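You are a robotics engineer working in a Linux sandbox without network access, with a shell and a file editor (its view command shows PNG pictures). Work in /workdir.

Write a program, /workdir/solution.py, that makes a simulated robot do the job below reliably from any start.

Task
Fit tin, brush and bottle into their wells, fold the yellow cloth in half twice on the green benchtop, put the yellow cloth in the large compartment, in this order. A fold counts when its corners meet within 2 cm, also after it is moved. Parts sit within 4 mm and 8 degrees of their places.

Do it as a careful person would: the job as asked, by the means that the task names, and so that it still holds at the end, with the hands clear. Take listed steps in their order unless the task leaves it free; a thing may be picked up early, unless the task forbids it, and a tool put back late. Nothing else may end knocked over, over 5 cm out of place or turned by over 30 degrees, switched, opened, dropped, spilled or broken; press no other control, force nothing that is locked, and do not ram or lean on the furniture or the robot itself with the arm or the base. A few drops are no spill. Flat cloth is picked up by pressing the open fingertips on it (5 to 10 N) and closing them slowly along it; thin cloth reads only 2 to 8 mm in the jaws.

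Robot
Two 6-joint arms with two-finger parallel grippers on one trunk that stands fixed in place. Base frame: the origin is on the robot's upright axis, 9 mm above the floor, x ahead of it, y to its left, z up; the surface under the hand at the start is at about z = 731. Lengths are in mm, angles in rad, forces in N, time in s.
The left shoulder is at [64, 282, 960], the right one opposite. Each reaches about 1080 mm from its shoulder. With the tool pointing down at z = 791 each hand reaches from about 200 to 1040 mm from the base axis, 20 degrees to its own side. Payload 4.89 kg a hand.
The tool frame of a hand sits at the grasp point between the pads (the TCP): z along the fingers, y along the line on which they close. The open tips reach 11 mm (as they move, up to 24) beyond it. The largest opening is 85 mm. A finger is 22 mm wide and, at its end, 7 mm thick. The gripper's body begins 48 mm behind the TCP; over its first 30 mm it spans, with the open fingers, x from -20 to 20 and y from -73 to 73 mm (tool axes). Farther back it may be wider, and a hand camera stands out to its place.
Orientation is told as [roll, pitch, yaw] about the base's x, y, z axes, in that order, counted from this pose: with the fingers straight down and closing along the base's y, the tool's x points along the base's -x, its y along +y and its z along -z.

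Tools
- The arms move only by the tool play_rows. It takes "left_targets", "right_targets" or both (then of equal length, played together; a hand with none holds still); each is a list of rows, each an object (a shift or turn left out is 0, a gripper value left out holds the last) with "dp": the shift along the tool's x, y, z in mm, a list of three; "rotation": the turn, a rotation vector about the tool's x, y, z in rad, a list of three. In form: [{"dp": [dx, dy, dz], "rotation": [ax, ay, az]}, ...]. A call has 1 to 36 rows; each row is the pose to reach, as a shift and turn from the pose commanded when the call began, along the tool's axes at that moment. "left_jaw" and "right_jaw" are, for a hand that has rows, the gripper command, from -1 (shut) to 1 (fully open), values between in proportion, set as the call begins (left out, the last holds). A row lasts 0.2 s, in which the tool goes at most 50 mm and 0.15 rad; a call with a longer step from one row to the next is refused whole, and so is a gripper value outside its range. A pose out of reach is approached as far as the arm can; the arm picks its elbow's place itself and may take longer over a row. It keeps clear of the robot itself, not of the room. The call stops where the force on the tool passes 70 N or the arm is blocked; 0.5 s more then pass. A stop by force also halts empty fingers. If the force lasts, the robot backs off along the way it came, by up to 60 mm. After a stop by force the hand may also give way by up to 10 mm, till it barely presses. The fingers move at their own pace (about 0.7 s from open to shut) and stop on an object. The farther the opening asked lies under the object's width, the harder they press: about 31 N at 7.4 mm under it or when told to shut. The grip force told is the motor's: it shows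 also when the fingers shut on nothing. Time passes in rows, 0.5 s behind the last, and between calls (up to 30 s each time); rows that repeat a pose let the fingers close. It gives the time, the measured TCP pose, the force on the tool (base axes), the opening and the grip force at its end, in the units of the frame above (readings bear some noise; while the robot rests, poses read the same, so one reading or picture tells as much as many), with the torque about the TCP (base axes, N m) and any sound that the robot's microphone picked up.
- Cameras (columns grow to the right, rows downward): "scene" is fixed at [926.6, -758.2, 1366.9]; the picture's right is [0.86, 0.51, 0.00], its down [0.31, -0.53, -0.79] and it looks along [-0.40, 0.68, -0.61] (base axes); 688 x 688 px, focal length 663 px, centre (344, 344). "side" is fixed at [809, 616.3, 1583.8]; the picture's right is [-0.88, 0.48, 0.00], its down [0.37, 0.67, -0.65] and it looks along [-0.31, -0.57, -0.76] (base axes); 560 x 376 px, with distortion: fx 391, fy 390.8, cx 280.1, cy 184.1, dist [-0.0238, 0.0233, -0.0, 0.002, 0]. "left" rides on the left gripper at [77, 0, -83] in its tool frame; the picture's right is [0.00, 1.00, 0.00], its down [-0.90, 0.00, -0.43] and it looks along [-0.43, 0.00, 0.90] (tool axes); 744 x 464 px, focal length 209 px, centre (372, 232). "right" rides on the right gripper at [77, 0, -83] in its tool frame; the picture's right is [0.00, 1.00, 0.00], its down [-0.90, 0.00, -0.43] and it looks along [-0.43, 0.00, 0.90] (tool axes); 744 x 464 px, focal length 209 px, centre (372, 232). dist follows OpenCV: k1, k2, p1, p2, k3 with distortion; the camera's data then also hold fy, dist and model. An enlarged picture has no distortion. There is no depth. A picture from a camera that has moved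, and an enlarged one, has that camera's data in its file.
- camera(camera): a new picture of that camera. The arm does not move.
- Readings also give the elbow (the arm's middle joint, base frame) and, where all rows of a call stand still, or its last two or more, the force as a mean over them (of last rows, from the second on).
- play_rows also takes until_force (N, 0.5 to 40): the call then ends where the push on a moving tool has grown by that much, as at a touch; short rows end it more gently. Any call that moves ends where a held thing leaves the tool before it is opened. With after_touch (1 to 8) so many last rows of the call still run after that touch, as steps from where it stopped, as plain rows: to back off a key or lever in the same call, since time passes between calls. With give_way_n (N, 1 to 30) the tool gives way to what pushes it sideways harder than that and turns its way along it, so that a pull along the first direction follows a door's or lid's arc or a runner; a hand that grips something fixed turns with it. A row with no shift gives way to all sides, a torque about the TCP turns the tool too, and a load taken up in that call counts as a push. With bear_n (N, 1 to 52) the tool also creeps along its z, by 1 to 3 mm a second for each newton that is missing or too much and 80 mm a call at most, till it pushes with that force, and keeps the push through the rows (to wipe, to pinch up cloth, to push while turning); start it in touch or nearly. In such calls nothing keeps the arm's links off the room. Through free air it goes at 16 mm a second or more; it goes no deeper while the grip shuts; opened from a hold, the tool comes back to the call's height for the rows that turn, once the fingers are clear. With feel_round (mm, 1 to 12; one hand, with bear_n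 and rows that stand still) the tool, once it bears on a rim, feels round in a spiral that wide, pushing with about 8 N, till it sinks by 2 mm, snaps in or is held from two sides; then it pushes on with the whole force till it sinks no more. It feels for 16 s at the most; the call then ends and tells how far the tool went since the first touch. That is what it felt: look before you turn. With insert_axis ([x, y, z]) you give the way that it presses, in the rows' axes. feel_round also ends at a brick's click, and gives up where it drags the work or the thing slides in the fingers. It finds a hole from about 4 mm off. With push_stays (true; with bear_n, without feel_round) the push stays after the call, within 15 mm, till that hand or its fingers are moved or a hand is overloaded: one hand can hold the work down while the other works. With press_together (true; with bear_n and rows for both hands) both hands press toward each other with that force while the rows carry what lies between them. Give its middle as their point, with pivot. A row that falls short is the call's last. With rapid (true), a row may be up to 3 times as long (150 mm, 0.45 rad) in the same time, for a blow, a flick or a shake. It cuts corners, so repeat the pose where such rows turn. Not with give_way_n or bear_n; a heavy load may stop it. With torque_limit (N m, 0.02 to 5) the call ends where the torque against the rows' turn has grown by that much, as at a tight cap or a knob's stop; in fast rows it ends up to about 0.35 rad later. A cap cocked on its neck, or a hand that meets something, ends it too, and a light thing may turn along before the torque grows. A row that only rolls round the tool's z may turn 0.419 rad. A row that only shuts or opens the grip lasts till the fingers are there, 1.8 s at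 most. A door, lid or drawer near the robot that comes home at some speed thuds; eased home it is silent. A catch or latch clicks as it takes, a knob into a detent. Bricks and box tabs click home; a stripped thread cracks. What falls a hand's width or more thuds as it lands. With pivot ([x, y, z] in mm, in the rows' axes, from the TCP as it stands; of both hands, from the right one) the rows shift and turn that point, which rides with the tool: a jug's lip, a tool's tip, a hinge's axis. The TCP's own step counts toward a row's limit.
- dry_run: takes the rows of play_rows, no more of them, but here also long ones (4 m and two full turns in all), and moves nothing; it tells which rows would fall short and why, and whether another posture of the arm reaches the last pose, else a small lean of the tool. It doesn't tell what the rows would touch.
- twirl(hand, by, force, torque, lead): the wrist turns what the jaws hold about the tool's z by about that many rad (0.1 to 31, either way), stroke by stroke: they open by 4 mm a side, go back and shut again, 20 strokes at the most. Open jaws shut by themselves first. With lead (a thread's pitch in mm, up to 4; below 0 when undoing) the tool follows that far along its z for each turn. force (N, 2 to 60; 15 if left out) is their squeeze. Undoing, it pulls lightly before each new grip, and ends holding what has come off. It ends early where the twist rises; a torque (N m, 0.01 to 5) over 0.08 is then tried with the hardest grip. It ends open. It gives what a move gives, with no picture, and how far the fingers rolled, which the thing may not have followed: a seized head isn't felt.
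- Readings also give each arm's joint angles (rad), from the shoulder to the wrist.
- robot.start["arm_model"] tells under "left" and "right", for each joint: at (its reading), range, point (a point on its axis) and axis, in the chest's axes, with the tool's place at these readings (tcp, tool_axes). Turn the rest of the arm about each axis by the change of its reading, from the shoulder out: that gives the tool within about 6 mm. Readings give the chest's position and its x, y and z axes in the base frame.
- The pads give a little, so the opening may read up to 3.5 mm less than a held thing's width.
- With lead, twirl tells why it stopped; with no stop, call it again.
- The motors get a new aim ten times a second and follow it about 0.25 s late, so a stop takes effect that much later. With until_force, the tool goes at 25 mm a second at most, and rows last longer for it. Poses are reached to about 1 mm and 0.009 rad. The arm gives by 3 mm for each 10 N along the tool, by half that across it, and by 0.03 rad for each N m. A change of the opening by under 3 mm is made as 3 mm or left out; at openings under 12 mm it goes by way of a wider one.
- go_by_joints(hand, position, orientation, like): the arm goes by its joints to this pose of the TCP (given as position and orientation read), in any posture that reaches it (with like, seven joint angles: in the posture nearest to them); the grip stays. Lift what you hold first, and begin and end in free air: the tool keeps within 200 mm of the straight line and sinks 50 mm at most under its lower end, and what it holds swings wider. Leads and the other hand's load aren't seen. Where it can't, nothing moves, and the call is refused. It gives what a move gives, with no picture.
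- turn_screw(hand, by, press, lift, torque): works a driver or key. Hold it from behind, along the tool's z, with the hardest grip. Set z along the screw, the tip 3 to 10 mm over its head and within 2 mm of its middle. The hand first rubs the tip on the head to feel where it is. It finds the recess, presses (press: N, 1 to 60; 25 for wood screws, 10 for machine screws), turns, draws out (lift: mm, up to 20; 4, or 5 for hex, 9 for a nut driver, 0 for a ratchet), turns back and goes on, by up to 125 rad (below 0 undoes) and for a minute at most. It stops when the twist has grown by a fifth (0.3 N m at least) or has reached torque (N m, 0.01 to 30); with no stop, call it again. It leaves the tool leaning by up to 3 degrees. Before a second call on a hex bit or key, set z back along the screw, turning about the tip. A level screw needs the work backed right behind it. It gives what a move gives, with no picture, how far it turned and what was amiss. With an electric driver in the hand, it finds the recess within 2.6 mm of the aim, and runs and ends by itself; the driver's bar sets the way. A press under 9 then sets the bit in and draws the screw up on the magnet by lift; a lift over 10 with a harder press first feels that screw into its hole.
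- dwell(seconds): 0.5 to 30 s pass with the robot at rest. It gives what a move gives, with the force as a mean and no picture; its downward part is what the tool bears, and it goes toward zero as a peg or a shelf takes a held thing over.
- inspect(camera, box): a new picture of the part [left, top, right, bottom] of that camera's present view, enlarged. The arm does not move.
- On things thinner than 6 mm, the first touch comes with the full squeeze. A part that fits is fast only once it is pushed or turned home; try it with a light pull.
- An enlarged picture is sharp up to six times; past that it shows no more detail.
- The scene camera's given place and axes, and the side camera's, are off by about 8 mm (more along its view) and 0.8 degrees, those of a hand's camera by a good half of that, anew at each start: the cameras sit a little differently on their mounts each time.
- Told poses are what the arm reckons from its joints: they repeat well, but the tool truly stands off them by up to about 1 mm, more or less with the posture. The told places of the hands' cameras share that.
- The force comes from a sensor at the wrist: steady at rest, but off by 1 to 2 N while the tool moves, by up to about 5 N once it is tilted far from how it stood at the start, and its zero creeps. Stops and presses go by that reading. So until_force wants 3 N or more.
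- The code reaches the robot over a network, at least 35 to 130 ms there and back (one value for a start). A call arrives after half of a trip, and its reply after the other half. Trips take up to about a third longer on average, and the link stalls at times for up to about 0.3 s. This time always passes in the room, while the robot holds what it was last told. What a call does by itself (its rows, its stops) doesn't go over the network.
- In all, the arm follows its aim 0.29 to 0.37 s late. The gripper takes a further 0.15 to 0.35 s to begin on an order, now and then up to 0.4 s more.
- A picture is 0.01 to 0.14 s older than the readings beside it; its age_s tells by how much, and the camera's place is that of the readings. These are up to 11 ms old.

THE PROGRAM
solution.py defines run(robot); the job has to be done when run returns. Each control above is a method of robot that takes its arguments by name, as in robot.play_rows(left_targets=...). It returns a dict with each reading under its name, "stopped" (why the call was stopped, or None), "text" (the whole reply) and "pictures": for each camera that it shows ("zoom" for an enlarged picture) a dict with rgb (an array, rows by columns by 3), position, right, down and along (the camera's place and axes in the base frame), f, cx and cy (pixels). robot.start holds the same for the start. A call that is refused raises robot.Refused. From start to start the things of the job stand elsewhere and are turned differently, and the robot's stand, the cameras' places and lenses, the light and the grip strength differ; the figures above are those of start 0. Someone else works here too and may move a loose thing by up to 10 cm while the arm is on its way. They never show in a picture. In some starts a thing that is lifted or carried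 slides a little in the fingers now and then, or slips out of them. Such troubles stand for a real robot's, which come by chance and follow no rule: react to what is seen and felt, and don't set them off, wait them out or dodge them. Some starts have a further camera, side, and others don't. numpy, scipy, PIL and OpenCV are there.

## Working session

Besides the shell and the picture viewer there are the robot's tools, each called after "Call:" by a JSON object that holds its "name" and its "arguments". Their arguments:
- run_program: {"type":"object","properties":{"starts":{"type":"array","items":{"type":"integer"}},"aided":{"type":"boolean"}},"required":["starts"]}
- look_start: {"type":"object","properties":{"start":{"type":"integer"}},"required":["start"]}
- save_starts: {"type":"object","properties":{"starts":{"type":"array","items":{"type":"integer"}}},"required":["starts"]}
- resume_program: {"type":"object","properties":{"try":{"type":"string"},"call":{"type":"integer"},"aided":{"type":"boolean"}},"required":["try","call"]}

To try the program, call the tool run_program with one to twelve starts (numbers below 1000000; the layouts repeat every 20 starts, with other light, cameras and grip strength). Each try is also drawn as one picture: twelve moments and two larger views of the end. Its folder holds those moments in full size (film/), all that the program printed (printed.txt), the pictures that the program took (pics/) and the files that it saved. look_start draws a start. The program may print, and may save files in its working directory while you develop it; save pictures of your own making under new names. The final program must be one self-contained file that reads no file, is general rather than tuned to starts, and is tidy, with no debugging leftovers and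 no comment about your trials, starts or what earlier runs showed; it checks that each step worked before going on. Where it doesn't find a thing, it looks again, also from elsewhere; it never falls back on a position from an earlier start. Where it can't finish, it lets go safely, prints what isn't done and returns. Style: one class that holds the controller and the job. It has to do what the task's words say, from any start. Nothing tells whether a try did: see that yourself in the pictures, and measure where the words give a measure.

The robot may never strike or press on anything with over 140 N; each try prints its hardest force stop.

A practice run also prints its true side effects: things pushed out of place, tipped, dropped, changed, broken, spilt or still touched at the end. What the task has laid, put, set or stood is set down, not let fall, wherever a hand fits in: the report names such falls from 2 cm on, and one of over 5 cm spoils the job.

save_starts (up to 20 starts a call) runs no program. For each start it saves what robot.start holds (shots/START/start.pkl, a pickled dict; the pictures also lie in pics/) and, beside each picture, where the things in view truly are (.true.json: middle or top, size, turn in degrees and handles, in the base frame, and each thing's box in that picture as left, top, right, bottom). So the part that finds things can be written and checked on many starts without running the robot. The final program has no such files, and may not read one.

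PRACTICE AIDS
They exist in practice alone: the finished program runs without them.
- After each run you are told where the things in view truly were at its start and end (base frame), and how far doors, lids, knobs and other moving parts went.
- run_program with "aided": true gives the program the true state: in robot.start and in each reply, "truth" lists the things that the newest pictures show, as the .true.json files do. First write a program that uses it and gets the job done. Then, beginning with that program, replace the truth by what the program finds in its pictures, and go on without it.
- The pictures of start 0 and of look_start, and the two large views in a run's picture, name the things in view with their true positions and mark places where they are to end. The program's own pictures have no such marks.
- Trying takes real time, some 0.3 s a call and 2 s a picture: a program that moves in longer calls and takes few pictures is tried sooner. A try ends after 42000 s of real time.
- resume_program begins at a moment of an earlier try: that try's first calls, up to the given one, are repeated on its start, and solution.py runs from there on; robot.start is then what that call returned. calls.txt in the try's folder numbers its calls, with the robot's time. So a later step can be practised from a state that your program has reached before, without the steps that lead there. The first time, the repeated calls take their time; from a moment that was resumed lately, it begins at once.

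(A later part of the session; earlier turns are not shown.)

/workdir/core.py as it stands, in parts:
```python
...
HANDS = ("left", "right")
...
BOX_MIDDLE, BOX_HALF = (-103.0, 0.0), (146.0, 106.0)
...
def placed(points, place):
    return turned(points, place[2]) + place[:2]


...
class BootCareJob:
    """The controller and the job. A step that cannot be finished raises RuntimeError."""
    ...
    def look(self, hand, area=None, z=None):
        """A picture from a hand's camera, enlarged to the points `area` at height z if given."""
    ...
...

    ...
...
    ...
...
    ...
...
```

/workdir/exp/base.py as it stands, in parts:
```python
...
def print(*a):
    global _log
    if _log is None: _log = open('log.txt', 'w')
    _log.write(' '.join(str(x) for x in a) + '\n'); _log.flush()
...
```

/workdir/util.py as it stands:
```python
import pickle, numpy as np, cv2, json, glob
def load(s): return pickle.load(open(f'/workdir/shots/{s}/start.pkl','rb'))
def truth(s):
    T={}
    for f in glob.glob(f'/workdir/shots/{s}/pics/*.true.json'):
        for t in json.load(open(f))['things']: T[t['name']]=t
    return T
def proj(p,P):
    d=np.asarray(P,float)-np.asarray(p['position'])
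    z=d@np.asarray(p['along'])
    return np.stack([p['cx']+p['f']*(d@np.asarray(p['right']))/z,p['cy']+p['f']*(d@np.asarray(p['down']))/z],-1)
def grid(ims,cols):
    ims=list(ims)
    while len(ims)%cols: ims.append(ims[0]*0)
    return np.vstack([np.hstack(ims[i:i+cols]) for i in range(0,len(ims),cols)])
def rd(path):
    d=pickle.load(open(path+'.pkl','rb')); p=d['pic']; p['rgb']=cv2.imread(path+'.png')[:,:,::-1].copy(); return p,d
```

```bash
            picture = self.robot.inspect(camera=hand, box=[int(v) for v in (*low, *high)])["pictures"]["zoom"]
        told = dict(position=vec(*picture["position"]),
                    axes=np.array([picture["right"], picture["down"], picture["along"]], float).T)
        return self.calibrated(dict(hand=hand, told=told, f=picture["f"], image=self.balanced(picture["rgb"]),
                                    centre=vec(picture["cx"], picture["cy"]) - 0.5))

    def vantage(self, hand, xy, height, yaw=None, spare=25.0):
        """A pose whose camera looks at xy from `height` over the bench, or from as near as it gets."""
        yaw = self.arm_bearing(hand, xy) if yaw is None else yaw
        ahead, homeward = heading(yaw), unit(self.arm_base(hand) + vec(450, 0) - xy)
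        for shortfall in np.arange(0, 900, 10):
            eye = xy + shortfall * homeward
            q = pose(eye, self.bench_z + height, yaw, ahead * 0.9 * np.arctan2((xy - eye) @ ahead, height))
            q[:3] -= tool_axes(q) @ vec(77, 0, -83)
            if self.spare_reach(hand, q) > spare:
                break
        return q

    def plan_view(self, view, middle, half, z, cell):
        """The picture laid onto a level plane: its colours, and the point that each cell stands for."""
        xs, ys = (np.arange(m - h, m + h + cell / 2, cell) for m, h in zip(middle, np.broadcast_to(half, 2)))
        points = np.dstack(np.meshgrid(xs, ys, indexing="ij"))
        pixels = np.float32(self.project(view, points, z))
        blur = 0.4 * cell * view["f"] / norm(view["position"] - [*middle, z])
        image = cv2.GaussianBlur(view["image"], (0, 0), blur) if blur > 0.6 else view["image"]
        colours = cv2.remap(image, pixels[..., 0], pixels[..., 1], cv2.INTER_LINEAR, borderValue=(0.01,) * 3)
        return colours, points

    @staticmethod
    def tints(colours):
        """Masks for the bench's green and for the colours of the things on it."""
        red, green, blue = np.moveaxis(np.log(colours), -1, 0)
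        a, b = red - green, blue - green
        hue = np.degrees(np.arctan2(b - 0.12, a - 0.16))
        lit = colours.max(axis=-1) > 0.25
        warm = lit & (a - b > 0.2) & (a > 0.1)
        return dict(bench=(abs(a) < 0.075) & (abs(b) < 0.12) & (green > -0.9), warm=warm,
                    red=warm & (hue > -36) & (a > 0.33), blue=lit & (b - a > 0.33),
                    dark=colours.max(axis=-1) < 0.62, yellowness=-b)

    @staticmethod
    def blobs(mask, points, least):
        """The outlines of a mask's patches of at least `least` square mm, largest first."""
        contours = cv2.findContours(np.uint8(mask), cv2.RETR_EXTERNAL, cv2.CHAIN_APPROX_NONE)[0]
        outlines = [np.float32(points[c[:, 0, 1], c[:, 0, 0]]) for c in contours]
        return sorted((o for o in outlines if cv2.contourArea(o) >= least), key=cv2.contourArea, reverse=True)

    @staticmethod
    def outline(half, middle=(0.0, 0.0), inward=False):
        """Points and normals [x, y, nx, ny] along a circle, or a rectangle if the halves differ."""
        if half[0] == half[1]:
            normals = np.array([heading(a) for a in np.linspace(0, 2 * np.pi, 40, endpoint=False)])
            points = normals * half[0]
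        else:
            corners = rectangle(half)
            sides = np.roll(corners, -1, axis=0) - corners
            shares = np.linspace(0.2, 0.8, 14) if min(half) < 30 else np.linspace(0.05, 0.95, 24)
            points = (corners[:, None] + sides[:, None] * shares[:, None]).reshape(-1, 2)
            normals = np.repeat(unit(turned(sides, -np.pi / 2)), len(shares), axis=0)
        return np.hstack([points + middle, -normals if inward else normals])

    def find_edges(self, view, image, outline, place, z, span):
        """The pixels where `image` falls most steeply along the normals of a placed outline."""
        points, normals = placed(outline[:, :2], place), turned(outline[:, 2:], place[2])
        steps = np.linspace(-span, span, 61)
        pixels = self.project(view, points[:, None] + steps[:, None] * normals[:, None], np.reshape(z, (-1, 1)))
        profile = ndimage.map_coordinates(image, [pixels[..., 1], pixels[..., 0]], order=1, mode="nearest")
        fall = -ndimage.gaussian_filter1d(profile, 2.0, axis=1, order=1, mode="nearest")
        near_peak = abs(np.arange(len(steps)) - fall.argmax(axis=1)[:, None]) <= 9
        weight = np.maximum(fall - 0.6 * fall.max(axis=1, keepdims=True), 0) * near_peak + 1e-9
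        offsets = weight @ steps / weight.sum(axis=1)
        return self.project(view, points + offsets[:, None] * normals, z)

    def edge_errors(self, view, edges, outline, place, z):
        gaps = self.on_plane(view, edges, z) - placed(outline[:, :2], place)
        return (gaps * turned(outline[:, 2:], place[2])).sum(axis=1)

    def fit_outline(self, view, image, outline, place, z, spans):
        """Fits a level outline to a picture's edges. Gives its place, the height that its size
        speaks for, the edges, and the share of them that lie on it."""
        guess = vec(*place, z)
        for span in spans:
            edges = self.find_edges(view, image, outline, guess[:3], guess[3], span)
            start = guess

            def errors(x):
                return np.append(self.edge_errors(view, edges, outline, x[:3], x[3]), 0.01 * (x - start))

            guess = least_squares(errors, start, loss="cauchy", f_scale=span / 6, x_scale=[1, 1, 0.02, 3]).x
        return guess[:3], guess[3], edges, np.mean(abs(errors(guess)[:-4]) < 0.6)

E
cat > src/30_survey.py <<'E'
    # ---------------------------------------------------- bench and box

    def survey(self):
        """Finds the bench, its height and the box, and calibrates both hand cameras on the box."""
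        lookouts = {hand: pose((500, SIDE[hand] * 260), self.bench_z + 330, 0.0, (0.15, 0)) for hand in HANDS}
        self.move(lookouts, jaws={hand: OPEN for hand in HANDS}, rest=1)
        views = [self.look(hand) for hand in HANDS]
        self.map_bench(views)
        self.feel_bench(views)
        self.map_bench(views)
        self.box = self.search("the box", self.spot_box, views, "right")
        for hand in ("right", "left"):
            if not any(self.calibrate(hand) for _ in range(3)):
                raise RuntimeError(f"the {hand} camera could not be calibrated")
        views = [self.calibrated(view) for view in views]
        self.map_bench(views)
        for view in views[::-1]:
            self.note_things(view)

    def bare_bench(self, views):
        plans = [self.plan_view(view, (750, 0), (550, 1000), self.bench_z, 4.0) for view in views]
        bare = np.any([self.tints(colours)["bench"] for colours, _ in plans], axis=0)
        return ndimage.binary_opening(bare, iterations=2), plans[0][1]

    def map_bench(self, views):
        patches = self.blobs(*self.bare_bench(views), least=150000)
        if not patches:
            raise RuntimeError("the green benchtop was not found")
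        self.bench = cv2.convexHull(patches[0])[:, 0]

    def feel_bench(self, views):
        """Finds the bench's height by touching it in its widest bare area."""
        bare, points = self.bare_bench(views)
        room = ndimage.distance_transform_edt(bare) * (norm(points - self.arm_base("right")) < 820)
        spot = points[np.unravel_index(room.argmax(), room.shape)]
        self.travel("right", pose(spot, self.bench_z + 100, self.arm_bearing("right", spot)), opening=0)
        if not self.touch_down("right", self.bench_z - 20, step=5):
            raise RuntimeError("the benchtop was not felt")
        self.bench_z = self.where("right")[2] - tip_length(self.opening("right"))
        self.rise("right", 130)

    def search(self, name, spot, views=(), first="left"):
        """What `spot` finds in the given views or, failing that, in new ones from all over the bench."""
        for view in views:
            found = spot(view)
            if found is not None:
                return found
        for x, y, yaw in ((560, 200, 0), (760, 200, 0), (560, 480, 0), (420, 150, 0), (700, 0, 1.2), (700, 400, -1.2)):
            for hand in (first, OTHER[first]):
                self.travel(hand, self.vantage(hand, vec(x, SIDE[hand] * y), 400, yaw), OPEN, rest=1)
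                found = spot(self.look(hand))
                if found is not None:
                    return found
        raise RuntimeError(f"{name} was not found")

    def spot_box(self, view):
        """The rough place of the insert: a pale warm rectangle with the dark compartment beside it."""
        z = self.bench_z + BOX_HEIGHT
        colours, points = self.plan_view(view, (700, 0), (450, 900), z, 2.0)
        tints = self.tints(colours)
        for patch in self.blobs(tints["warm"] & ~tints["dark"], points, least=7000):
            corners = cv2.boxPoints(cv2.minAreaRect(patch))
            short, long = sorted((corners[1] - corners[0], corners[2] - corners[1]), key=norm)
            if not (62 < norm(short) < 105 and 175 < norm(long) < 240):
                continue
            for angle in (bearing(short), bearing(-short)):
                place = vec(*corners.mean(axis=0), angle)
                floor = self.plan_view(view, placed((-120, 0), place), 40, z, 4.0)[0]
                if self.tints(floor)["dark"].mean() > 0.6 and not self.tints(floor)["bench"].mean() > 0.2:
                    return place
        return None

    def insert_outline(self):
        wells = [self.outline(part["well_half"], (0, part["well"]), inward=True)
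                 for name, part in PARTS.items() if name not in self.seated]
        return np.vstack([self.outline(INSERT_HALF)] + wells)

    def look_at_insert(self, hand):
        area = placed(rectangle(np.add(INSERT_HALF, 25)), self.box)
        return self.look(hand, area, self.bench_z + BOX_HEIGHT)

    def fit_insert(self, view, rough):
        image = view["image"][..., 0]
        place, z, _, _ = self.fit_outline(view, image, self.outline(INSERT_HALF), rough,
                                          self.bench_z + BOX_HEIGHT, (14, 6))
        return self.fit_outline(view, image, self.insert_outline(), place, z, (3, 2))

    def calibrate(self, hand):
        """Finds how the camera sits on the hand from views of the insert with the wrist turned."""
        views = []
        for twist, height in ((-1.5, 250), (0.0, 330), (1.5, 250), (0.0, 190)):
            yaw = self.arm_bearing(hand, self.box) + twist
            near = hand == "right"
            self.travel(hand, self.vantage(hand, self.box[:2], height + (0 if near else 90), yaw,
                                           spare=25 if near else 70), OPEN, rest=2)
            views.append(self.look_at_insert(hand))
        z, outline = self.bench_z + BOX_HEIGHT, self.insert_outline()
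        start = guess = np.append(np.zeros(6), self.box)
        box_trust = vec(0.01, 0.01, 1.0) if hand == "right" else vec(3.0, 3.0, 300.0)
        trust = np.concatenate([[0.6] * 3, [300.0] * 3, box_trust])
        for _ in range(2):
            edges = [self.fit_insert(self.calibrated(view), guess[6:])[2] for view in views]

            def errors(x):
                return np.concatenate([self.edge_errors(self.remounted(dict(view, **view["told"]), x[:6]),
                                                        found, outline, x[6:], z)
                                       for view, found in zip(views, edges)])

            def weighed(x):
                misses = errors(x)
                return np.append(misses / np.sqrt(np.hypot(1, misses / 0.4)), trust * (x - start) * 0.3)

            guess = least_squares(weighed, guess, x_scale=[1, 1, 1, 0.005, 0.005, 0.005, 1, 1, 0.01]).x
            self.mount[hand] = guess[:6]
        if np.median(abs(errors(guess)).reshape(len(views), -1), axis=1).max() > 0.8:
            self.mount[hand] = np.zeros(6)
            self.box = self.search("the box", self.spot_box, [self.look(hand)], "right")
            return False
        if hand == "right":
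            self.box = guess[6:]
        return True

    def measure_box(self, yaw=None):
        """Measures the box afresh from above its insert, and gives that view."""
        for _ in range(4):
            self.travel("right", self.vantage("right", self.box[:2], 215, yaw), rest=2)
            view = self.look_at_insert("right")
            place, z, _, share = self.fit_insert(view, self.box)
            if share > 0.55 and abs(z - self.bench_z - BOX_HEIGHT) < 4:
                self.box = place
                return view
            self.box = self.search("the box", self.spot_box, [self.look("right")], "right")
        raise RuntimeError("the box could not be measured")

E
cat > src/40_parts.py <<'E'
    # ----------------------------------------------------------------- parts

    def box_outline(self, margin=0.0):
        return placed(rectangle(np.add(BOX_HALF, margin)) + BOX_MIDDLE, self.box)

    def well(self, name):
        return vec(*placed((0, PARTS[name]["well"]), self.box), self.box[2] + np.pi / 2)

    @staticmethod
    def region(polygon, points):
        """The mask of a plan view's cells that lie within a polygon."""
        cells = (polygon - points[0, 0]) / (points[1, 1] - points[0, 0])
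        return cv2.fillPoly(np.zeros(points.shape[:2], np.uint8), [np.int32(np.round(cells[:, ::-1]))], 1) > 0

    def cloth_mask(self, colours, points):
        """The cells that are about as yellow as the yellowest large patch on the bench."""
        tints = self.tints(colours)
        cell = points[1, 0, 0] - points[0, 0, 0]
        warm = tints["warm"] & ~tints["red"] & self.region(self.bench, points)
        levels = np.sort(tints["yellowness"][warm & ~tints["dark"]])[::-1]
        count = int(5000 / cell ** 2)
        return warm & (tints["yellowness"] > max(0.72 * levels[count], 0.3)) if len(levels) > count else warm & False

    def spot_part(self, name, view):
        """The rough place of a part in a view, by its colour and shape."""
        part, cell = PARTS[name], 2.0
        colours, points = self.plan_view(view, (700, 0), (450, 900), self.bench_z + part["outline_z"], cell)
        tints = self.tints(colours)
        if name == "brush":
            mask = tints["warm"] & ~tints["red"] & ~self.cloth_mask(colours, points)
            mask &= ~self.region(placed(rectangle(np.add(INSERT_HALF, 8)), self.box), points)
        else:
            mask = tints["red" if name == "tin" else "blue"]
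        allowed = self.region(self.bench, points)
        offsets = np.dstack(np.mgrid[-28:29, -28:29]) * cell
        best, found = 0.45, None
        for angle in np.arange(0, np.pi, np.pi / 18) if name == "brush" else (0.0,):
            beyond = (abs(turned(offsets, -angle)) - part["half"]).max(axis=-1) if name == "brush" \
                else norm(offsets) - part["half"][0]
            inner, ring = beyond < -1, (beyond > 3) & (beyond < 12)
            score = cv2.filter2D(np.float32(mask), -1, inner / inner.sum() - 0.9 * ring / ring.sum()) * allowed
            if score.max() > best:
                best, found = score.max(), vec(*points[np.unravel_index(score.argmax(), score.shape)], angle)
        return found

    def note_things(self, view):
        """Notes where the loose parts and the crumpled cloth lie, to keep clear of them."""
        for name in PARTS:
            found = None if name in self.seated else self.spot_part(name, view)
            if found is not None:
                self.places[name] = found
        colours, points = self.plan_view(view, (700, 0), (450, 900), self.bench_z + 15, 2.0)
        patches = self.blobs(ndimage.binary_opening(self.cloth_mask(colours, points)), points, least=5000)
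        if patches:
            self.heap = patches[0][::4]

    def obstacles(self, but):
        """Points [x, y, height] along the rims of everything on the bench but one part."""
        def rim(corners):
            return np.vstack([np.linspace(a, b, 30) for a, b in zip(corners, np.roll(corners, -1, axis=0))])

        rims = [(rim(self.box_outline()), BOX_HEIGHT)]
        if self.heap is not None:
            rims.append((self.heap, HEAP_HEIGHT))
        for name, part in PARTS.items():
            shape = self.outline((part["half"][0] if name == "brush" else part["width"] / 2, part["width"] / 2))[:, :2]
            if name in self.seated:
                rims.append((placed(shape, self.well(name)), BOX_HEIGHT - WELL_DEPTH + part["height"]))
            elif name != but and name in self.places:
                rims.append((placed(shape, self.places[name]), part["height"]))
        return np.vstack([np.column_stack([points, np.full(len(points), height)]) for points, height in rims])

    def finger_room(self, name, xy, yaw, opening, foot=0.0):
        """The least gap between the hand, about to take a part, and the things around it."""
        things = self.obstacles(name)
        over_tips = things[:, 2] - foot - PARTS[name]["tips"]
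        offsets = abs(turned(things[:, :2] - xy, -yaw))
        beyond = offsets - np.column_stack([np.full(len(things), 14.0),
                                            opening / 2 + np.interp(over_tips, [15, 60], [10, 34])])
        return norm(np.maximum(beyond, 0))[over_tips > -3].min(initial=60.0)

    def grasp_yaw(self, hand, name, place):
        if name == "brush":
            return self.easy_yaw(hand, place, place[2])
        straight = self.arm_bearing(hand, place)
        return straight + max(np.arange(-1.5, 1.6, 0.15), key=lambda twist: min(35, self.finger_room(
            name, place[:2], straight + twist, PARTS[name]["width"] + 16)) - 3 * abs(twist))

    def fit_part(self, name, view, rough, foot):
        """Fits a part's outline in a view from above. Gives its place and the height of its foot."""
        part, image = PARTS[name], view["image"]
        shade = image[..., 2] - image[..., 0] if name == "bottle" else image[..., 0] - image[..., 1]
        place, z, _, share = self.fit_outline(view, shade, self.outline(part["half"]), rough,
                                              self.bench_z + foot + part["outline_z"], (8, 4, 2))
        return (place, z - self.bench_z - part["outline_z"]) if share > 0.6 else None

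    def look_down_on(self, hand, name, place, yaw, foot=0.0):
        part = PARTS[name]
        self.travel(hand, self.vantage(hand, place[:2], 215 + foot, yaw, spare=5), part["width"] + 16, rest=2)
        return self.look(hand, rectangle((58, 58)) + place[:2], self.bench_z + foot + part["outline_z"])

    def hand_for(self, xy):
        return "right" if self.spare_reach("right", pose(xy, self.bench_z + 135)) > 25 else "left"

    def locate(self, name):
        """Measures a standing part from straight above. Gives the hand to take it, and its place."""
        for _ in range(6):
            if name not in self.places:
                self.places[name] = self.search("the " + name, lambda view: self.spot_part(name, view))
            rough = self.places[name]
            hand = self.hand_for(rough)
            view = self.look_down_on(hand, name, rough, self.grasp_yaw(hand, name, rough))
            seen = self.spot_part(name, view)
            fit = None if seen is None else self.fit_part(name, view, seen, 0.0)
            if fit is not None:
                self.places[name] = fit[0]
                if norm((fit[0] - rough)[:2]) < 12:
                    return hand, fit[0]
            else:
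                del self.places[name]
                self.rise(hand, 280)
                self.note_things(self.look(hand))
        raise RuntimeError(f"the {name} could not be measured")

    def holds(self, hand, name):
        return abs(self.opening(hand) - PARTS[name]["width"] + 1) < 3.5

    def let_go(self, hand, name):
        self.grip({hand: PARTS[name]["width"] + 10})
        self.move({hand: at_height(self.where(hand), self.where(hand)[2] + 60)}, step=20)

    def take(self, hand, name, place):
        """Grips a part. Gives its place as seen from the hand, or None if it was missed."""
        part = PARTS[name]
        grasp = pose(place, self.bench_z + part["tips"] + tip_length(part["width"]), self.grasp_yaw(hand, name, place))
        over = at_height(grasp, grasp[2] + part["height"] - part["tips"] + 12)
        self.move({hand: [at_height(over, self.where(hand)[2]), over]})
        self.settle(hand, over)
        if not self.touch_down(hand, grasp[2], force=6, step=5):
            here = self.where(hand)
            self.grip({hand: 0}, rows=6)
            if self.holds(hand, name):
                along = (place[:2] - here[:2]) @ heading(here[3])
                return vec(along, 0, 0)
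        self.let_go(hand, name)
        return None

    def clear_height(self, name, start, end):
        """How high a carried part's foot has to be on the way from start to end."""
        things = self.obstacles(name)
        share = np.clip((things[:, :2] - start) @ (end - start) / max(norm(end - start) ** 2, 1), 0, 1)
        distance = norm(things[:, :2] - start - share[:, None] * (end - start))
        sweep = max(PARTS[name]["half"][0] + 22, PARTS[name]["width"] / 2 + 30)
        below = np.interp(distance, [sweep, sweep + 1, 110, 111], [0, 45, 70, 500])
        return max((things[:, 2] - below).max(), 0) + 14

    def carry(self, hand, name, goal):
        """Carries a part to over `goal`, a pose at which its foot would stand on the bench."""
        start = self.where(hand)
        routes = [[start, goal]]
        for share in (0.0, 0.3, 0.6, 0.85):
            for aside in (-160, -80, 80, 160):
                via = start + (goal - start) * share
                via[:2] += aside * turned(unit((goal - start)[:2]), np.pi / 2)
                if depth_inside(self.bench, via) > 50 and self.spare_reach(hand, via) > 30:
                    routes.append([start, via, goal])

        def lifted(route):
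            stops = np.vstack([route[0]] + [np.linspace(a, b, int(norm((b - a)[:2]) / 40) + 2)[1:]
                                            for a, b in zip(route, route[1:])])
            legs = [self.clear_height(name, a[:2], b[:2]) for a, b in zip(stops, stops[1:])]
            stops[:, 2] = goal[2] + np.maximum(legs[:1] + legs, legs + legs[-1:])
            return stops

        stops = min(map(lifted, routes), key=lambda way: np.sum((way[:, 2] - goal[2] + 10) ** 2))
        return self.move({hand: stops}, step=30) and self.holds(hand, name)

    def handover_spot(self, name):
        """A bare spot that both hands reach."""
        things = self.obstacles(name)[:, :2]

        def merit(xy):
            reach = min(self.spare_reach(hand, pose(xy, self.bench_z + 135)) for hand in HANDS)
            room = min(norm(things - xy).min(), depth_inside(self.bench, xy), -depth_inside(self.box_outline(), xy))
            return min(reach - 40, room - 60, 70) - 0.02 * norm(xy - self.places[name][:2])

        return max((vec(x, y) for x in range(360, 860, 25) for y in range(-300, 400, 25)), key=merit)

    def hand_over(self, name):
        """Sets the part in the left hand down where the right hand reaches it."""
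        spot, here = self.handover_spot(name), self.where("left")
        yaw = self.easy_yaw("left", spot, self.arm_bearing("right", spot)) if name == "brush" else here[3]
        if self.carry("left", name, pose(spot, here[2], yaw)):
            self.touch_down("left", here[2] - 4)
        self.places[name] = vec(*self.where("left")[:2], self.where("left")[3])
        self.let_go("left", name)

    def insert(self, name, in_hand):
        """Brings the part in the right hand to its well and lowers it in."""
        part, well = PARTS[name], self.well(name)
        yaw = self.easy_yaw("right", well, well[2] if name == "brush" else self.box[2])
        goal = pose(well[:2] - turned(in_hand[:2], yaw), self.where("right")[2], yaw)
        rim, floor = goal[2] + BOX_HEIGHT, goal[2] + BOX_HEIGHT - WELL_DEPTH
        if self.carry("right", name, goal):
            self.settle("right", at_height(goal, rim + 7))
            self.touch_down("right", floor - 4, step=2.5)
            if self.where("right")[2] > floor + 3:
                self.grip({"right": 0}, bear_n=8, feel_round=4)
        self.places[name] = vec(*self.where("right")[:2], self.where("right")[3])
        self.let_go("right", name)

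    def sits_in_well(self, name):
        well, foot = self.well(name), BOX_HEIGHT - WELL_DEPTH
        view = self.look_down_on("right", name, well, self.where("right")[3], foot)
        fit = self.fit_part(name, view, well, foot)
        return fit is not None and norm((fit[0] - well)[:2]) < 2.5 and abs(fit[1] - foot) < 5

    def fit_into_well(self, name):
        for _ in range(8):
            self.measure_box(self.easy_yaw("right", self.box, self.box[2]))
            hand, place = self.locate(name)
            in_hand = self.take(hand, name, place)
            if in_hand is None:
                continue
            if hand == "left":
                self.hand_over(name)
                continue
            self.insert(name, in_hand)
            if self.sits_in_well(name):
                self.seated.append(name)
                return
        raise RuntimeError(f"the {name} would not go into its well")

E
cat > src/90_job.py <<'E'
    # ------------------------------------------------------------------- job

    def run(self):
        self.survey()
        for name in PARTS:
            self.fit_into_well(name)


def run(robot):
    BootCareJob(robot).run()
E
cat > dev.py <<'E'


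# ---------------- development harness (not part of the final program)
import pickle, time, traceback, functools, base64, zlib
np.set_printoptions(precision=2, suppress=True, linewidth=220)
_LOG = open('log.txt', 'w')
def log(*a):
    _LOG.write(' '.join(str(x) for x in a) + '\n'); _LOG.flush()
def brief(x):
    if isinstance(x, dict) and 'image' in x: return f"<view {x.get('n')}>"
    if isinstance(x, dict): return '{' + ', '.join(f'{k}:{brief(v)}' for k, v in x.items()) + '}'
    if isinstance(x, np.ndarray): return str(x).replace('\n', '') if x.size <= 16 else f'<{x.shape}>'
    if isinstance(x, (tuple, list)): return '(' + ', '.join(brief(v) for v in x[:8]) + ')'
    if isinstance(x, (float, np.floating)): return '%.2f' % x
    if callable(x): return 'fn'
    return str(x)
class Spy:
    def __init__(s, robot):
        s.robot = robot; s.start = robot.start; s.Refused = robot.Refused; s.n = 0; s.truth = {}; s.pic = None; s.note(robot.start)
    def note(s, r):
        for x in r.get('truth') or []: s.truth[x['name']] = x
        if r.get('pictures'): s.pic = list(r['pictures'].values())[0]
    def __getattr__(s, name):
        def call(**kw):
            r = getattr(s.robot, name)(**kw); s.n += 1; s.note(r)
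            if r.get('stopped') and 'as much as was asked' not in r['stopped']: log('   STOP', s.n, r['stopped'])
            extra = [l for l in r['text'].split('\n') if 'sound' in l or 'heard' in l or 'short' in l or 'felt' in l]
            if extra: log('   TEXT', s.n, extra)
            return r
        return call
class Dev(BootCareJob):
    depth = 0
    def __init__(s, robot):
        super().__init__(Spy(robot))
    def state(s): return {k: v for k, v in s.__dict__.items() if k not in ('robot', 'reading', 'depth')}
    def mark(s, tag):
        pickle.dump(dict(state=s.state(), call=s.robot.n, start={k: ({c: {a: (b if a != 'rgb' else b.shape) for a, b in p.items()} for c, p in v.items()} if k == 'pictures' else v) for k, v in s.robot.start.items() if k in ('arm_model', 'pictures')}), open(f'mark_{tag}.pk', 'wb')); log('MARK', tag, 'call', s.robot.n)
    def restore(s, blob):
        d = pickle.loads(zlib.decompress(base64.b64decode(blob))); s.__dict__.update(d['state'])
        st = dict(s.robot.start); st['arm_model'] = d['start']['arm_model']
        st['pictures'] = {c: dict(p, rgb=np.zeros(p['rgb'], np.uint8)) for c, p in d['start']['pictures'].items()}
        s.robot.start = st
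        s.reading = s.robot.dwell(seconds=0.5)
    def look(s, hand, *a, **k):
        v = super().look(hand, *a, **k); v['n'] = s.robot.n
        cv2.imwrite(f'v{s.robot.n:03d}.png', s.robot.pic['rgb'][:, :, ::-1])
        pickle.dump(dict(view={k: x for k, x in v.items() if k != 'image'}, truth=dict(s.robot.truth), state=s.state(), where={h: s.where(h) for h in HANDS}, width={h: s.opening(h) for h in HANDS}), open(f'v{s.robot.n:03d}.pkl', 'wb'))
        return v
    def true(s, key):
        for n, t in s.robot.truth.items():
            if key in n: return t
    def tell(s, key):
        t = s.true(key)
        return '' if not t else str({k: t[k] for k in ('centre', 'yaw', 'tilt', 'own_corners', 'lies_open', 'top_z', 'top') if k in t}).replace('.0', '').replace("'", '')
def trace(*names):
    for name in names:
        def make(name, f):
            @functools.wraps(f)
            def g(s, *a, **k):
                s.depth += 1
                try: r = f(s, *a, **k)
                finally: s.depth -= 1
                key = next((x for x in a if isinstance(x, str) and x in PARTS), None)
                log(' ' * s.depth + f"[{s.robot.n} {s.reading['time']:.0f}s] {name}({', '.join(brief(x) for x in a)}) -> {brief(r)}", s.tell(key) if key else '')
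                return r
            return g
        setattr(Dev, name, make(name, getattr(Dev, name)))
def guarded(f):
    def run(robot):
        s = Dev(robot); t = time.time()
        try: f(s)
        except Exception: log(traceback.format_exc()); print(traceback.format_exc()[-400:])
        log('END', s.reading['time'], 'real', time.time() - t, 'cpu', time.process_time())
    return run
E
cat > build.sh <<'E'
#!/bin/bash
# usage: build.sh [experiment.py [mark.pk ...]]
cd /workdir; cat src/*.py > core.py
if [ -z "$1" ]; then cp core.py solution.py; exit; fi
cat core.py dev.py > solution.py
if [ -n "$2" ]; then python3 -c "
import sys,zlib,base64
print('BLOB =', repr(base64.b64encode(zlib.compress(open(sys.argv[1],'rb').read())).decode()))" $2 >> solution.py; fi
cat $1 >> solution.py; python3 -m py_compile solution.py
E
chmod +x build.sh
cat > exp/p1.py <<'E'
trace('calibrate','spot_box','spot_part','fit_part','locate','take','carry','insert','sits_in_well','hand_over','measure_box','touch_down','handover_spot','fit_insert')
_settle=Dev.settle
def settle(s,h,g):
    n=s.robot.n; _settle(s,h,g); log('   settle',s.robot.n-n,'calls err',s.where(h)-g)
Dev.settle=settle
_carry=Dev.carry
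def carry(s,h,name,goal):
    s.look(h); log('   before carry', s.robot.n, s.where(h), s.opening(h)); r=_carry(s,h,name,goal); s.look(h); log('   after carry', s.robot.n, s.where(h), s.opening(h), s.tell(name)); return r
Dev.carry=carry
_lg=Dev.let_go
def let_go(s,h,name):
    log('   let go at', s.where(h), 'over bench', s.where(h)[2]-s.bench_z, s.opening(h), s.reading[h+'_ft_force']); _lg(s,h,name)
Dev.let_go=let_go
@guarded
def run(s):
    s.survey(); s.mark('survey')
    log('z', s.bench_z, s.tell('bench'), 'box', s.box, s.tell('care box'), 'mount', s.mount, 'places', s.places)
    for u,v in ((20,30),(0,68),(0,-12)):
        s.travel('right', pose(placed((u,v),s.box), s.bench_z+70, s.box[2]+np.pi/2), 0); s.touch_down('right', s.bench_z+20); log('height',u,v,s.where('right')[2]-23.8-s.bench_z)
    for name in PARTS:
        s.fit_into_well(name)
    s.mark('parts')
E
./build.sh exp/p1.py; python3 - <<'E'
import sys; sys.path.insert(0,'/workdir')
from core import *
import util
class R:
    def __init__(s,d): s.start=d
    def camera(s,camera): return s.start
for st in range(20):
    d=util.load(st); T=util.truth(st); j=BootCareJob(R(d)); j.bench_z=T['green benchtop']['top'][2]
    vs=[j.look(h) for h in HANDS]; j.map_bench(vs); b=[j.spot_box(v) for v in vs]; j.box=b[1] if b[1] is not None else b[0]
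    if j.box is None: print(st,'nobox'); continue
    for v in vs[::-1]: j.note_things(v)
    print(st, np.round(cv2.minAreaRect(j.bench)[1]), np.round(placed(BOX_MIDDLE,j.box)-T['black care box']['centre'][:2]), {n:np.round(j.places[n][:2]-[t for k,t in T.items() if n in k][0]['centre'][:2]) for n in j.places}, None if j.heap is None else int(cv2.contourArea(j.heap)))
E
```

```text
Traceback (most recent call last):
  File "<stdin>", line 12, in <module>
cv2.error: OpenCV(4.12.0) /io/opencv/modules/imgproc/src/shapedescr.cpp:315: error: (-215:Assertion failed) npoints >= 0 && (depth == CV_32F || depth == CV_32S) in function 'contourArea'
```

```bash
cd /workdir; cat > t1.py <<'E'
import sys; sys.path.insert(0,'/workdir')
from core import *
import util
class R:
    def __init__(s,d): s.start=d
    def camera(s,camera): return s.start
for st in range(20):
    d=util.load(st); T=util.truth(st); j=BootCareJob(R(d)); j.bench_z=T['green benchtop']['top'][2]
    vs=[j.look(h) for h in HANDS]; j.map_bench(vs); b=[j.spot_box(v) for v in vs]; j.box=b[1] if b[1] is not None else b[0]
    if j.box is None: print(st,'nobox'); continue
    for v in vs[::-1]: j.note_things(v)
    print(st, np.round(cv2.minAreaRect(j.bench)[1]), np.round(placed(BOX_MIDDLE,j.box)-T['black care box']['centre'][:2]), *[n+str(np.round(j.places[n][:2]-[t for k,t in T.items() if n in k][0]['centre'][:2])) for n in j.places], None if j.heap is None else (j.heap.shape,j.heap.dtype))
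E
python3 t1.py
```

```text
0 [ 724. 1244.] [-17.   4.] tin[-1. -5.] brush[-3. -2.] bottle[-2. -3.] ((82, 2), dtype('float32'))
1 [ 719. 1234.] [-2.  1.] tin[-8. -6.] brush[-7.  4.] bottle[-6. -2.] ((95, 2), dtype('float32'))
2 [1235.  697.] [-1.  5.] tin[-2. -3.] brush[2. 8.] bottle[3. 4.] ((79, 2), dtype('float32'))
3 [ 720. 1259.] [3. 0.] tin[ 2. -4.] brush[153. -56.] bottle[  2. -53.] ((155, 2), dtype('float32'))
4 [ 725. 1257.] [-7.  4.] tin[ 4. -2.] brush[ 4. -1.] bottle[3. 1.] ((64, 2), dtype('float32'))
5 [ 721. 1264.] [-12.   9.] tin[ 4. -1.] brush[0. 3.] bottle[5. 0.] ((98, 2), dtype('float32'))
6 [ 710. 1227.] [-11.   6.] tin[-6.  0.] brush[-6.  3.] bottle[-6.  6.] ((63, 2), dtype('float32'))
7 [ 719. 1253.] [-3. -4.] brush[-8.  0.] tin[-4.  2.] bottle[-6. -3.] ((115, 2), dtype('float32'))
8 [1255.  723.] [-3.  4.] tin[5. 3.] brush[4. 4.] bottle[6. 5.] ((91, 2), dtype('float32'))
9 [1236.  701.] [4. 3.] brush[-3. -3.] tin[-5. -3.] ((85, 2), dtype('float32'))
10 [1249.  712.] [-1.  2.] tin[-2. -3.] brush[1. 1.] bottle[3. 6.] ((84, 2), dtype('float32'))
11 [ 714. 1250.] [-11.   2.] brush[-4.  2.] bottle[-1.  1.] tin[-2.  3.] ((69, 2), dtype('float32'))
12 [1257.  730.] [-1.  1.] brush[ 5. -3.] bottle[ 7. -2.] tin[ 2. -2.] ((93, 2), dtype('float32'))
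13 [1252.  725.] [-11.  -3.] tin[3. 1.] brush[0. 0.] bottle[-1.  0.] ((61, 2), dtype('float32'))
14 [1233.  737.] [-2. 11.] brush[3. 3.] bottle[ 2. -3.] tin[6. 4.] ((85, 2), dtype('float32'))
15 [1233.  713.] [3. 1.] tin[7. 0.] brush[5. 8.] bottle[5. 5.] ((89, 2), dtype('float32'))
16 [ 735. 1273.] [  7. -16.] tin[1. 5.] brush[ 326. -572.] bottle[1. 2.] ((99, 2), dtype('float32'))
17 [ 702. 1236.] [-0.  2.] tin[2. 2.] brush[1. 5.] bottle[ 5. 10.] ((119, 2), dtype('float32'))
18 [1269.  728.] [-2. -0.] brush[-3. -2.] bottle[-3. -2.] tin[-3. -2.] ((86, 2), dtype('float32'))
19 [ 724. 1258.] [-4. -2.] tin[ -4. -10.] brush[-8. -9.] bottle[-7. -9.] ((147, 2), dtype('float32'))
```

Call:
{"name": "run_program", "arguments": {"starts": [0,17,19,13], "aided": true}}

```text
start 0: the program ran to its end; ended at 318 s after 162 calls; force stops 0; side effects: none; picture: runs/005_start0/film.png
truly, at the start (base frame, mm): red balm tin middle [557.0, 405.0, 743.0], turned 30.0 degrees; boot brush middle [581.0, 296.0, 745.0], turned 75.0 degrees; small oil bottle middle [532.0, 163.0, 764.0], turned -27.0 degrees; yellow cloth middle [764.0, 230.0, 752.0], its own corners [[713.0, 371.0, 736.0], [737.0, 219.0, 731.0], [889.0, 146.0, 731.0], [675.0, 188.0, 731.0]], 28% lying open; green benchtop top [816.0, -4.0, 731.0], turned -86.0 degrees; large compartment top [644.0, -351.0, 735.0], turned -86.0 degrees; black care box middle [684.0, -348.0, 746.0], turned -86.0 degrees
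truly, at the end (base frame, mm): red balm tin middle [782.0, -273.0, 761.0], turned 4.0 degrees; boot brush middle [787.0, -349.0, 763.0], turned -86.0 degrees; small oil bottle middle [792.0, -422.0, 782.0], turned -64.0 degrees; yellow cloth middle [764.0, 230.0, 752.0], its own corners [[713.0, 371.0, 736.0], [737.0, 219.0, 731.0], [889.0, 146.0, 731.0], [675.0, 188.0, 731.0]], 28% lying open; green benchtop top [816.0, -4.0, 731.0], turned -86.0 degrees; large compartment top [644.0, -351.0, 735.0], turned -86.0 degrees; black care box middle [684.0, -348.0, 746.0], turned -86.0 degrees

start 17: the program ran to its end; ended at 280 s after 145 calls; force stops 0; side effects: none; picture: runs/005_start17/film.png
truly, at the start (base frame, mm): red balm tin middle [406.0, 412.0, 744.0], turned -70.0 degrees; boot brush middle [535.0, 393.0, 745.0], turned -87.0 degrees; small oil bottle middle [427.0, 196.0, 764.0], turned 128.0 degrees; yellow cloth middle [627.0, 370.0, 752.0], its own corners [[604.0, 487.0, 732.0], [617.0, 370.0, 732.0], [722.0, 263.0, 732.0], [560.0, 399.0, 732.0]], 25% lying open; green benchtop top [722.0, 72.0, 731.0], turned -84.0 degrees; large compartment top [564.0, -282.0, 735.0], turned -84.0 degrees; black care box middle [603.0, -278.0, 746.0], turned -84.0 degrees
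truly, at the end (base frame, mm): red balm tin middle [698.0, -199.0, 762.0], turned -101.0 degrees; boot brush middle [708.0, -280.0, 763.0], turned 96.0 degrees; small oil bottle middle [427.0, 196.0, 764.0], turned 128.0 degrees; yellow cloth middle [627.0, 370.0, 752.0], its own corners [[604.0, 487.0, 732.0], [617.0, 370.0, 732.0], [722.0, 263.0, 732.0], [560.0, 398.0, 732.0]], 25% lying open; green benchtop top [722.0, 72.0, 731.0], turned -84.0 degrees; large compartment top [564.0, -282.0, 735.0], turned -84.0 degrees
to_well(name)
    ~~~~~~~~~~~~~~~^^^^^^
  File "solution.py", line 718, in fit_into_well
    hand, place = self.locate(name)
                  ~~~~~~~~~~~^^^^^^
  File "solution.py", line 801, in g
    try: r = f(s, *a, **k)
             ~^^^^^^^^^^^^
  File "solution.py", line 620, in locate
    raise RuntimeError(f"the {name} could not be measured")
RuntimeError: the brush could not be measured

start 19: the program ran to its end; ended at 323 s after 173 calls; force stops 0; side effects: none; picture: runs/005_start19/film.png
truly, at the start (base frame, mm): red balm tin middle [386.0, 344.0, 747.0], turned -136.0 degrees; boot brush middle [438.0, 3.0, 748.0], turned -159.0 degrees; small oil bottle middle [555.0, 133.0, 767.0], turned 29.0 degrees; yellow cloth middle [600.0, 255.0, 754.0], its own corners [[574.0, 378.0, 737.0], [599.0, 251.0, 735.0], [705.0, 143.0, 735.0], [518.0, 275.0, 744.0]], 29% lying open; green benchtop top [714.0, 61.0, 734.0], turned -82.0 degrees; large compartment top [570.0, -299.0, 738.0], turned -82.0 degrees; black care box middle [610.0, -293.0, 749.0], turned -82.0 degrees
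truly, at the end (base frame, mm): red balm tin middle [702.0, -212.0, 765.0], turned 177.0 degrees; boot brush middle [651.0, -332.0, 752.0], turned 110.0 degrees; small oil bottle middle [555.0, 133.0, 767.0], turned 29.0 degrees; yellow cloth middle [600.0, 255.0, 754.0], its own corners [[574.0, 378.0, 737.0], [599.0, 251.0, 735.0], [705.0, 143.0, 735.0], [518.0, 275.0, 744.0]], 29% lying open; green benchtop top [714.0, 61.0, 734.0], turned -82.0 degrees; large compartment top [570.0, -299.0, 738.0], turned -82.0 degrees; black care box middle [610.0, -293.0, 749.0], turned -82.0 degrees
Traceback (most recent call last):
  File "solution.py", line 811, in run
    try: f(s)
         ~^^^
  File "solution.py", line 835, in run
    s.fit_into_well(name)
    ~~~~~~~~~~~~~~~^^^^^^
  File "solution.py", line 729, in fit_into_well
    raise RuntimeError(f"the {name} would not go into its well")
RuntimeError: the brush would not go into its well

start 13: the program ran to its end; ended at 241 s after 112 calls; force stops 0; side effects: none; picture: runs/005_start13/film.png
truly, at the start (base frame, mm): red balm tin middle [787.0, 209.0, 742.0], turned 52.0 degrees; boot brush middle [692.0, 174.0, 744.0], turned 65.0 degrees; small oil bottle middle [543.0, -6.0, 763.0], turned -143.0 degrees; yellow cloth middle [833.0, 38.0, 753.0], its own corners [[860.0, 160.0, 731.0], [820.0, 35.0, 731.0], [858.0, -128.0, 731.0], [802.0, 70.0, 739.0]], 23% lying open; green benchtop top [806.0, -258.0, 730.0], turned -104.0 degrees; large compartment top [535.0, -534.0, 734.0], turned -104.0 degrees; black care box middle [573.0, -544.0, 745.0], turned -104.0 degrees
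truly, at the end (base frame, mm): red balm tin middle [691.0, -504.0, 760.0], turned 23.0 degrees; boot brush middle [671.0, -577.0, 762.0], turned -104.0 degrees; small oil bottle middle [652.0, -648.0, 781.0], turned 175.0 degrees; yellow cloth middle [833.0, 38.0, 753.0], its own corners [[860.0, 160.0, 731.0], [820.0, 35.0, 731.0], [858.0, -128.0, 731.0], [802.0, 70.0, 739.0]], 23% lying open; green benchtop top [806.0, -258.0, 730.0], turned -104.0 degrees; large compartment top [535.0, -534.0, 734.0], turned -104.0 degrees; black care box middle [573.0, -544.0, 745.0], turned -104.0 degrees
```

```bash
cd /workdir; grep -v "spot_part\|fit_insert" runs/005_start0/log.txt | cut -c1-260 | head -75; tail -1 runs/005_start0/log.txt
```

```text
[6 13s] touch_down(right, 720.00) -> True 
[7 15s] spot_box(<view 2>) -> [ 767.66 -337.91    0.06] 
 [16 32s] spot_box(<view 16>) -> [ 790.74 -348.97    0.06] 
[16 32s] calibrate(right) -> False 
[24 49s] calibrate(right) -> True 
[33 75s] calibrate(left) -> True 
MARK survey call 33
z 731.2 {yaw: -86, top: [816, -4, 731]} box [ 787.4  -341.44    0.06] {centre: [684, -348, 746], yaw: -86, tilt: 0} mount {'left': array([ 6.82,  0.18,  0.41, -0.  , -0.01, -0.01]), 'right': array([ 5.09, -0.68, -6.66,  0.01,  0.01,  0.01])} places {'tin': arr
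[36 90s] touch_down(right, 751.20) -> True 
height 20 30 28.0
[38 94s] touch_down(right, 751.20) -> True 
height 0 68 17.899999999999977
[40 99s] touch_down(right, 751.20) -> True 
height 0 -12 17.899999999999977
[42 103s] measure_box(0.06) -> <view 42> 
 [45 111s] fit_part(tin, <view 45>, [558. 406.   0.], 0.00) -> ([557.67 405.86   0.25], -1.39) {centre: [557, 405, 743], yaw: 30, tilt: 0}
[45 111s] locate(tin) -> (left, [557.67 405.86   0.25]) {centre: [557, 405, 743], yaw: 30, tilt: 0}
   settle 4 calls err [ 0.13  0.54  0.1   0.   -0.01 -0.  ]
 [51 119s] touch_down(left, 763.20) -> False 
   let go at [557.7  406.2  762.9   -0.5   -0.01  -0.  ] over bench 31.699999999999932 0.0 [0.2, -0.2, 0.6]
[54 126s] take(left, tin, [557.67 405.86   0.25]) -> None {centre: [542, 491, 743], yaw: 28, tilt: 0}
[57 134s] measure_box(0.06) -> <view 57> 
 [60 142s] fit_part(tin, <view 60>, [544. 490.   0.], 0.00) -> ([543.17 492.97  -0.15], -2.47) {centre: [542, 491, 743], yaw: 28, tilt: 0}
 [62 145s] fit_part(tin, <view 62>, [542. 492.   0.], 0.00) -> ([542.11 492.05   0.32], -1.53) {centre: [542, 491, 743], yaw: 28, tilt: 0}
[62 145s] locate(tin) -> (left, [542.11 492.05   0.32]) {centre: [542, 491, 743], yaw: 28, tilt: 0}
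   settle 4 calls err [ 0.19  0.05  0.2  -0.    0.   -0.  ]
 [68 153s] touch_down(left, 763.20) -> False 
[69 155s] take(left, tin, [542.11 492.05   0.32]) -> [0.05 0.   0.  ] {centre: [542, 492, 743], yaw: 28, tilt: 0}
 [69 155s] handover_spot(tin) -> [610.  25.] {centre: [542, 492, 743], yaw: 28, tilt: 0}
   before carry 70 [541.9  492.5  763.1    0.42   0.    -0.  ] 55.6
 [71 162s] carry(left, tin, [610.    25.   763.1    0.42   0.     0.  ]) -> True {centre: [609, 24, 757], yaw: 28, tilt: 0}
   after carry 72 [609.5   24.7  776.3    0.42   0.    -0.  ] 55.6 {centre: [609, 24, 757], yaw: 28, tilt: 0}
 [73 164s] touch_down(left, 759.10) -> True 
   let go at [609.3   24.3  762.9    0.42   0.    -0.  ] over bench 31.699999999999932 55.6 [0.3, 0.4, 1.1]
[75 167s] hand_over(tin) -> None {centre: [609, 24, 743], yaw: 28, tilt: 0}
[78 175s] measure_box(0.06) -> <view 78> 
 [80 180s] fit_part(tin, <view 80>, [610.  24.   0.], 0.00) -> ([609.88  24.57   0.36], -0.34) {centre: [609, 24, 743], yaw: 28, tilt: 0}
[80 180s] locate(tin) -> (right, [609.88  24.57   0.36]) {centre: [609, 24, 743], yaw: 28, tilt: 0}
   settle 4 calls err [-0.28  0.23 -0.2  -0.   -0.    0.  ]
 [86 188s] touch_down(right, 763.20) -> False 
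[87 190s] take(right, tin, [609.88  24.57   0.36]) -> [0.01 0.   0.  ] {centre: [609, 24, 743], yaw: 28, tilt: 0}
   before carry 88 [609.9   24.9  764.     0.49  -0.    -0.  ] 56.0
 [89 195s] carry(right, tin, [ 783.16 -273.8   764.      0.06    0.      0.  ]) -> True {centre: [782, -274, 787], yaw: 4, tilt: 0}
   after carry 90 [ 783.2  -274.    808.      0.07   -0.     -0.  ] 56.0 {centre: [782, -274, 787], yaw: 4, tilt: 0}
   settle 4 calls err [-0.16  0.7   0.    0.   -0.   -0.  ]
 [95 202s] touch_down(right, 780.00) -> True 
   let go at [ 783.1  -273.3   782.      0.07   -0.     -0.  ] over bench 50.799999999999955 56.0 [-0.1, -0.2, 1.3]
[97 205s] insert(tin, [0.01 0.   0.  ]) -> None {centre: [782, -273, 761], yaw: 4, tilt: 0}
 [99 207s] fit_part(tin, <view 99>, [ 783.17 -273.8     1.63], 20.00) -> ([ 783.29 -273.53    1.56], 18.80) {centre: [782, -273, 761], yaw: 4, tilt: 0}
[99 207s] sits_in_well(tin) -> True {centre: [782, -273, 761], yaw: 4, tilt: 0}
[101 209s] measure_box(0.06) -> <view 101> 
 [104 217s] fit_part(brush, <view 104>, [580.  298.    1.4], 0.00) -> ([579.38 297.04   1.32], -1.51) {centre: [581, 296, 745], yaw: 75, tilt: 0}
[104 217s] locate(brush) -> (left, [579.38 297.04   1.32]) {centre: [581, 296, 745], yaw: 75, tilt: 0}
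   settle 4 calls err [ 0.72 -0.44 -0.74 -0.   -0.    0.  ]
 [110 225s] touch_down(left, 767.04) -> False 
[111 228s] take(left, brush, [579.38 297.04   1.32]) -> [0.46 0.   0.  ] {centre: [580, 297, 745], yaw: 75, tilt: 0}
 [111 228s] handover_spot(brush) -> [610.  25.] {centre: [580, 297, 745], yaw: 75, tilt: 0}
   before carry 112 [580.1  296.4  767.1    1.31  -0.     0.  ] 34.0
 [113 232s] carry(left, brush, [610.    25.   767.1    0.49   0.     0.  ]) -> True {centre: [610, 25, 760], yaw: 28, tilt: 0}
   after carry 114 [609.4   25.5  782.     0.49  -0.    -0.  ] 34.0 {centre: [610, 25, 760], yaw: 28, tilt: 0}
 [115 234s] touch_down(left, 763.10) -> True 
   let go at [609.3   25.4  767.     0.49  -0.    -0.  ] over bench 35.799999999999955 34.0 [0.7, -0.1, 0.7]
[117 237s] hand_over(brush) -> None {centre: [610, 25, 745], yaw: 28, tilt: 0}
[120 246s] measure_box(0.06) -> <view 120> 
 [122 250s] fit_part(brush, <view 122>, [610.    26.     0.52], 0.00) -> ([610.56  25.57   0.49], -0.49) {centre: [610, 25, 745], yaw: 28, tilt: 0}
[122 250s] locate(brush) -> (right, [610.56  25.57   0.49]) {centre: [610, 25, 745], yaw: 28, tilt: 0}
   settle 1 calls err [ 0.14 -0.17 -0.04  0.   -0.   -0.  ]
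 [125 255s] touch_down(right, 767.04) -> False 
[126 257s] take(right, brush, [610.56  25.57   0.49]) -> [-0.09  0.    0.  ] {centre: [609, 26, 745], yaw: 28, tilt: 0}
   before carry 127 [609.9   26.1  766.1    0.49  -0.    -0.  ] 34.0
 [128 263s] carry(right, brush, [ 788.   -353.56  766.1    -1.51    0.      0.  ]) -> True {centre: [787, -354, 804], yaw: -86, tilt: 0}
   after carry 129 [ 787.7  -354.1   825.7    -1.51    0.01   -0.  ] 34.0 {centre: [787, -354, 804], yaw: -86, tilt: 0}
   settle 4 calls err [-0.1  -0.54  0.1  -0.    0.    0.  ]
 [134 270s] touch_down(right, 782.10) -> True 
   let go at [ 788.   -353.3   784.3    -1.51    0.01   -0.  ] over bench 53.09999999999991 34.0 [0.1, -0.2, 2.0]
END 317.4 real 261.9912450313568 cpu 6.46351622
```

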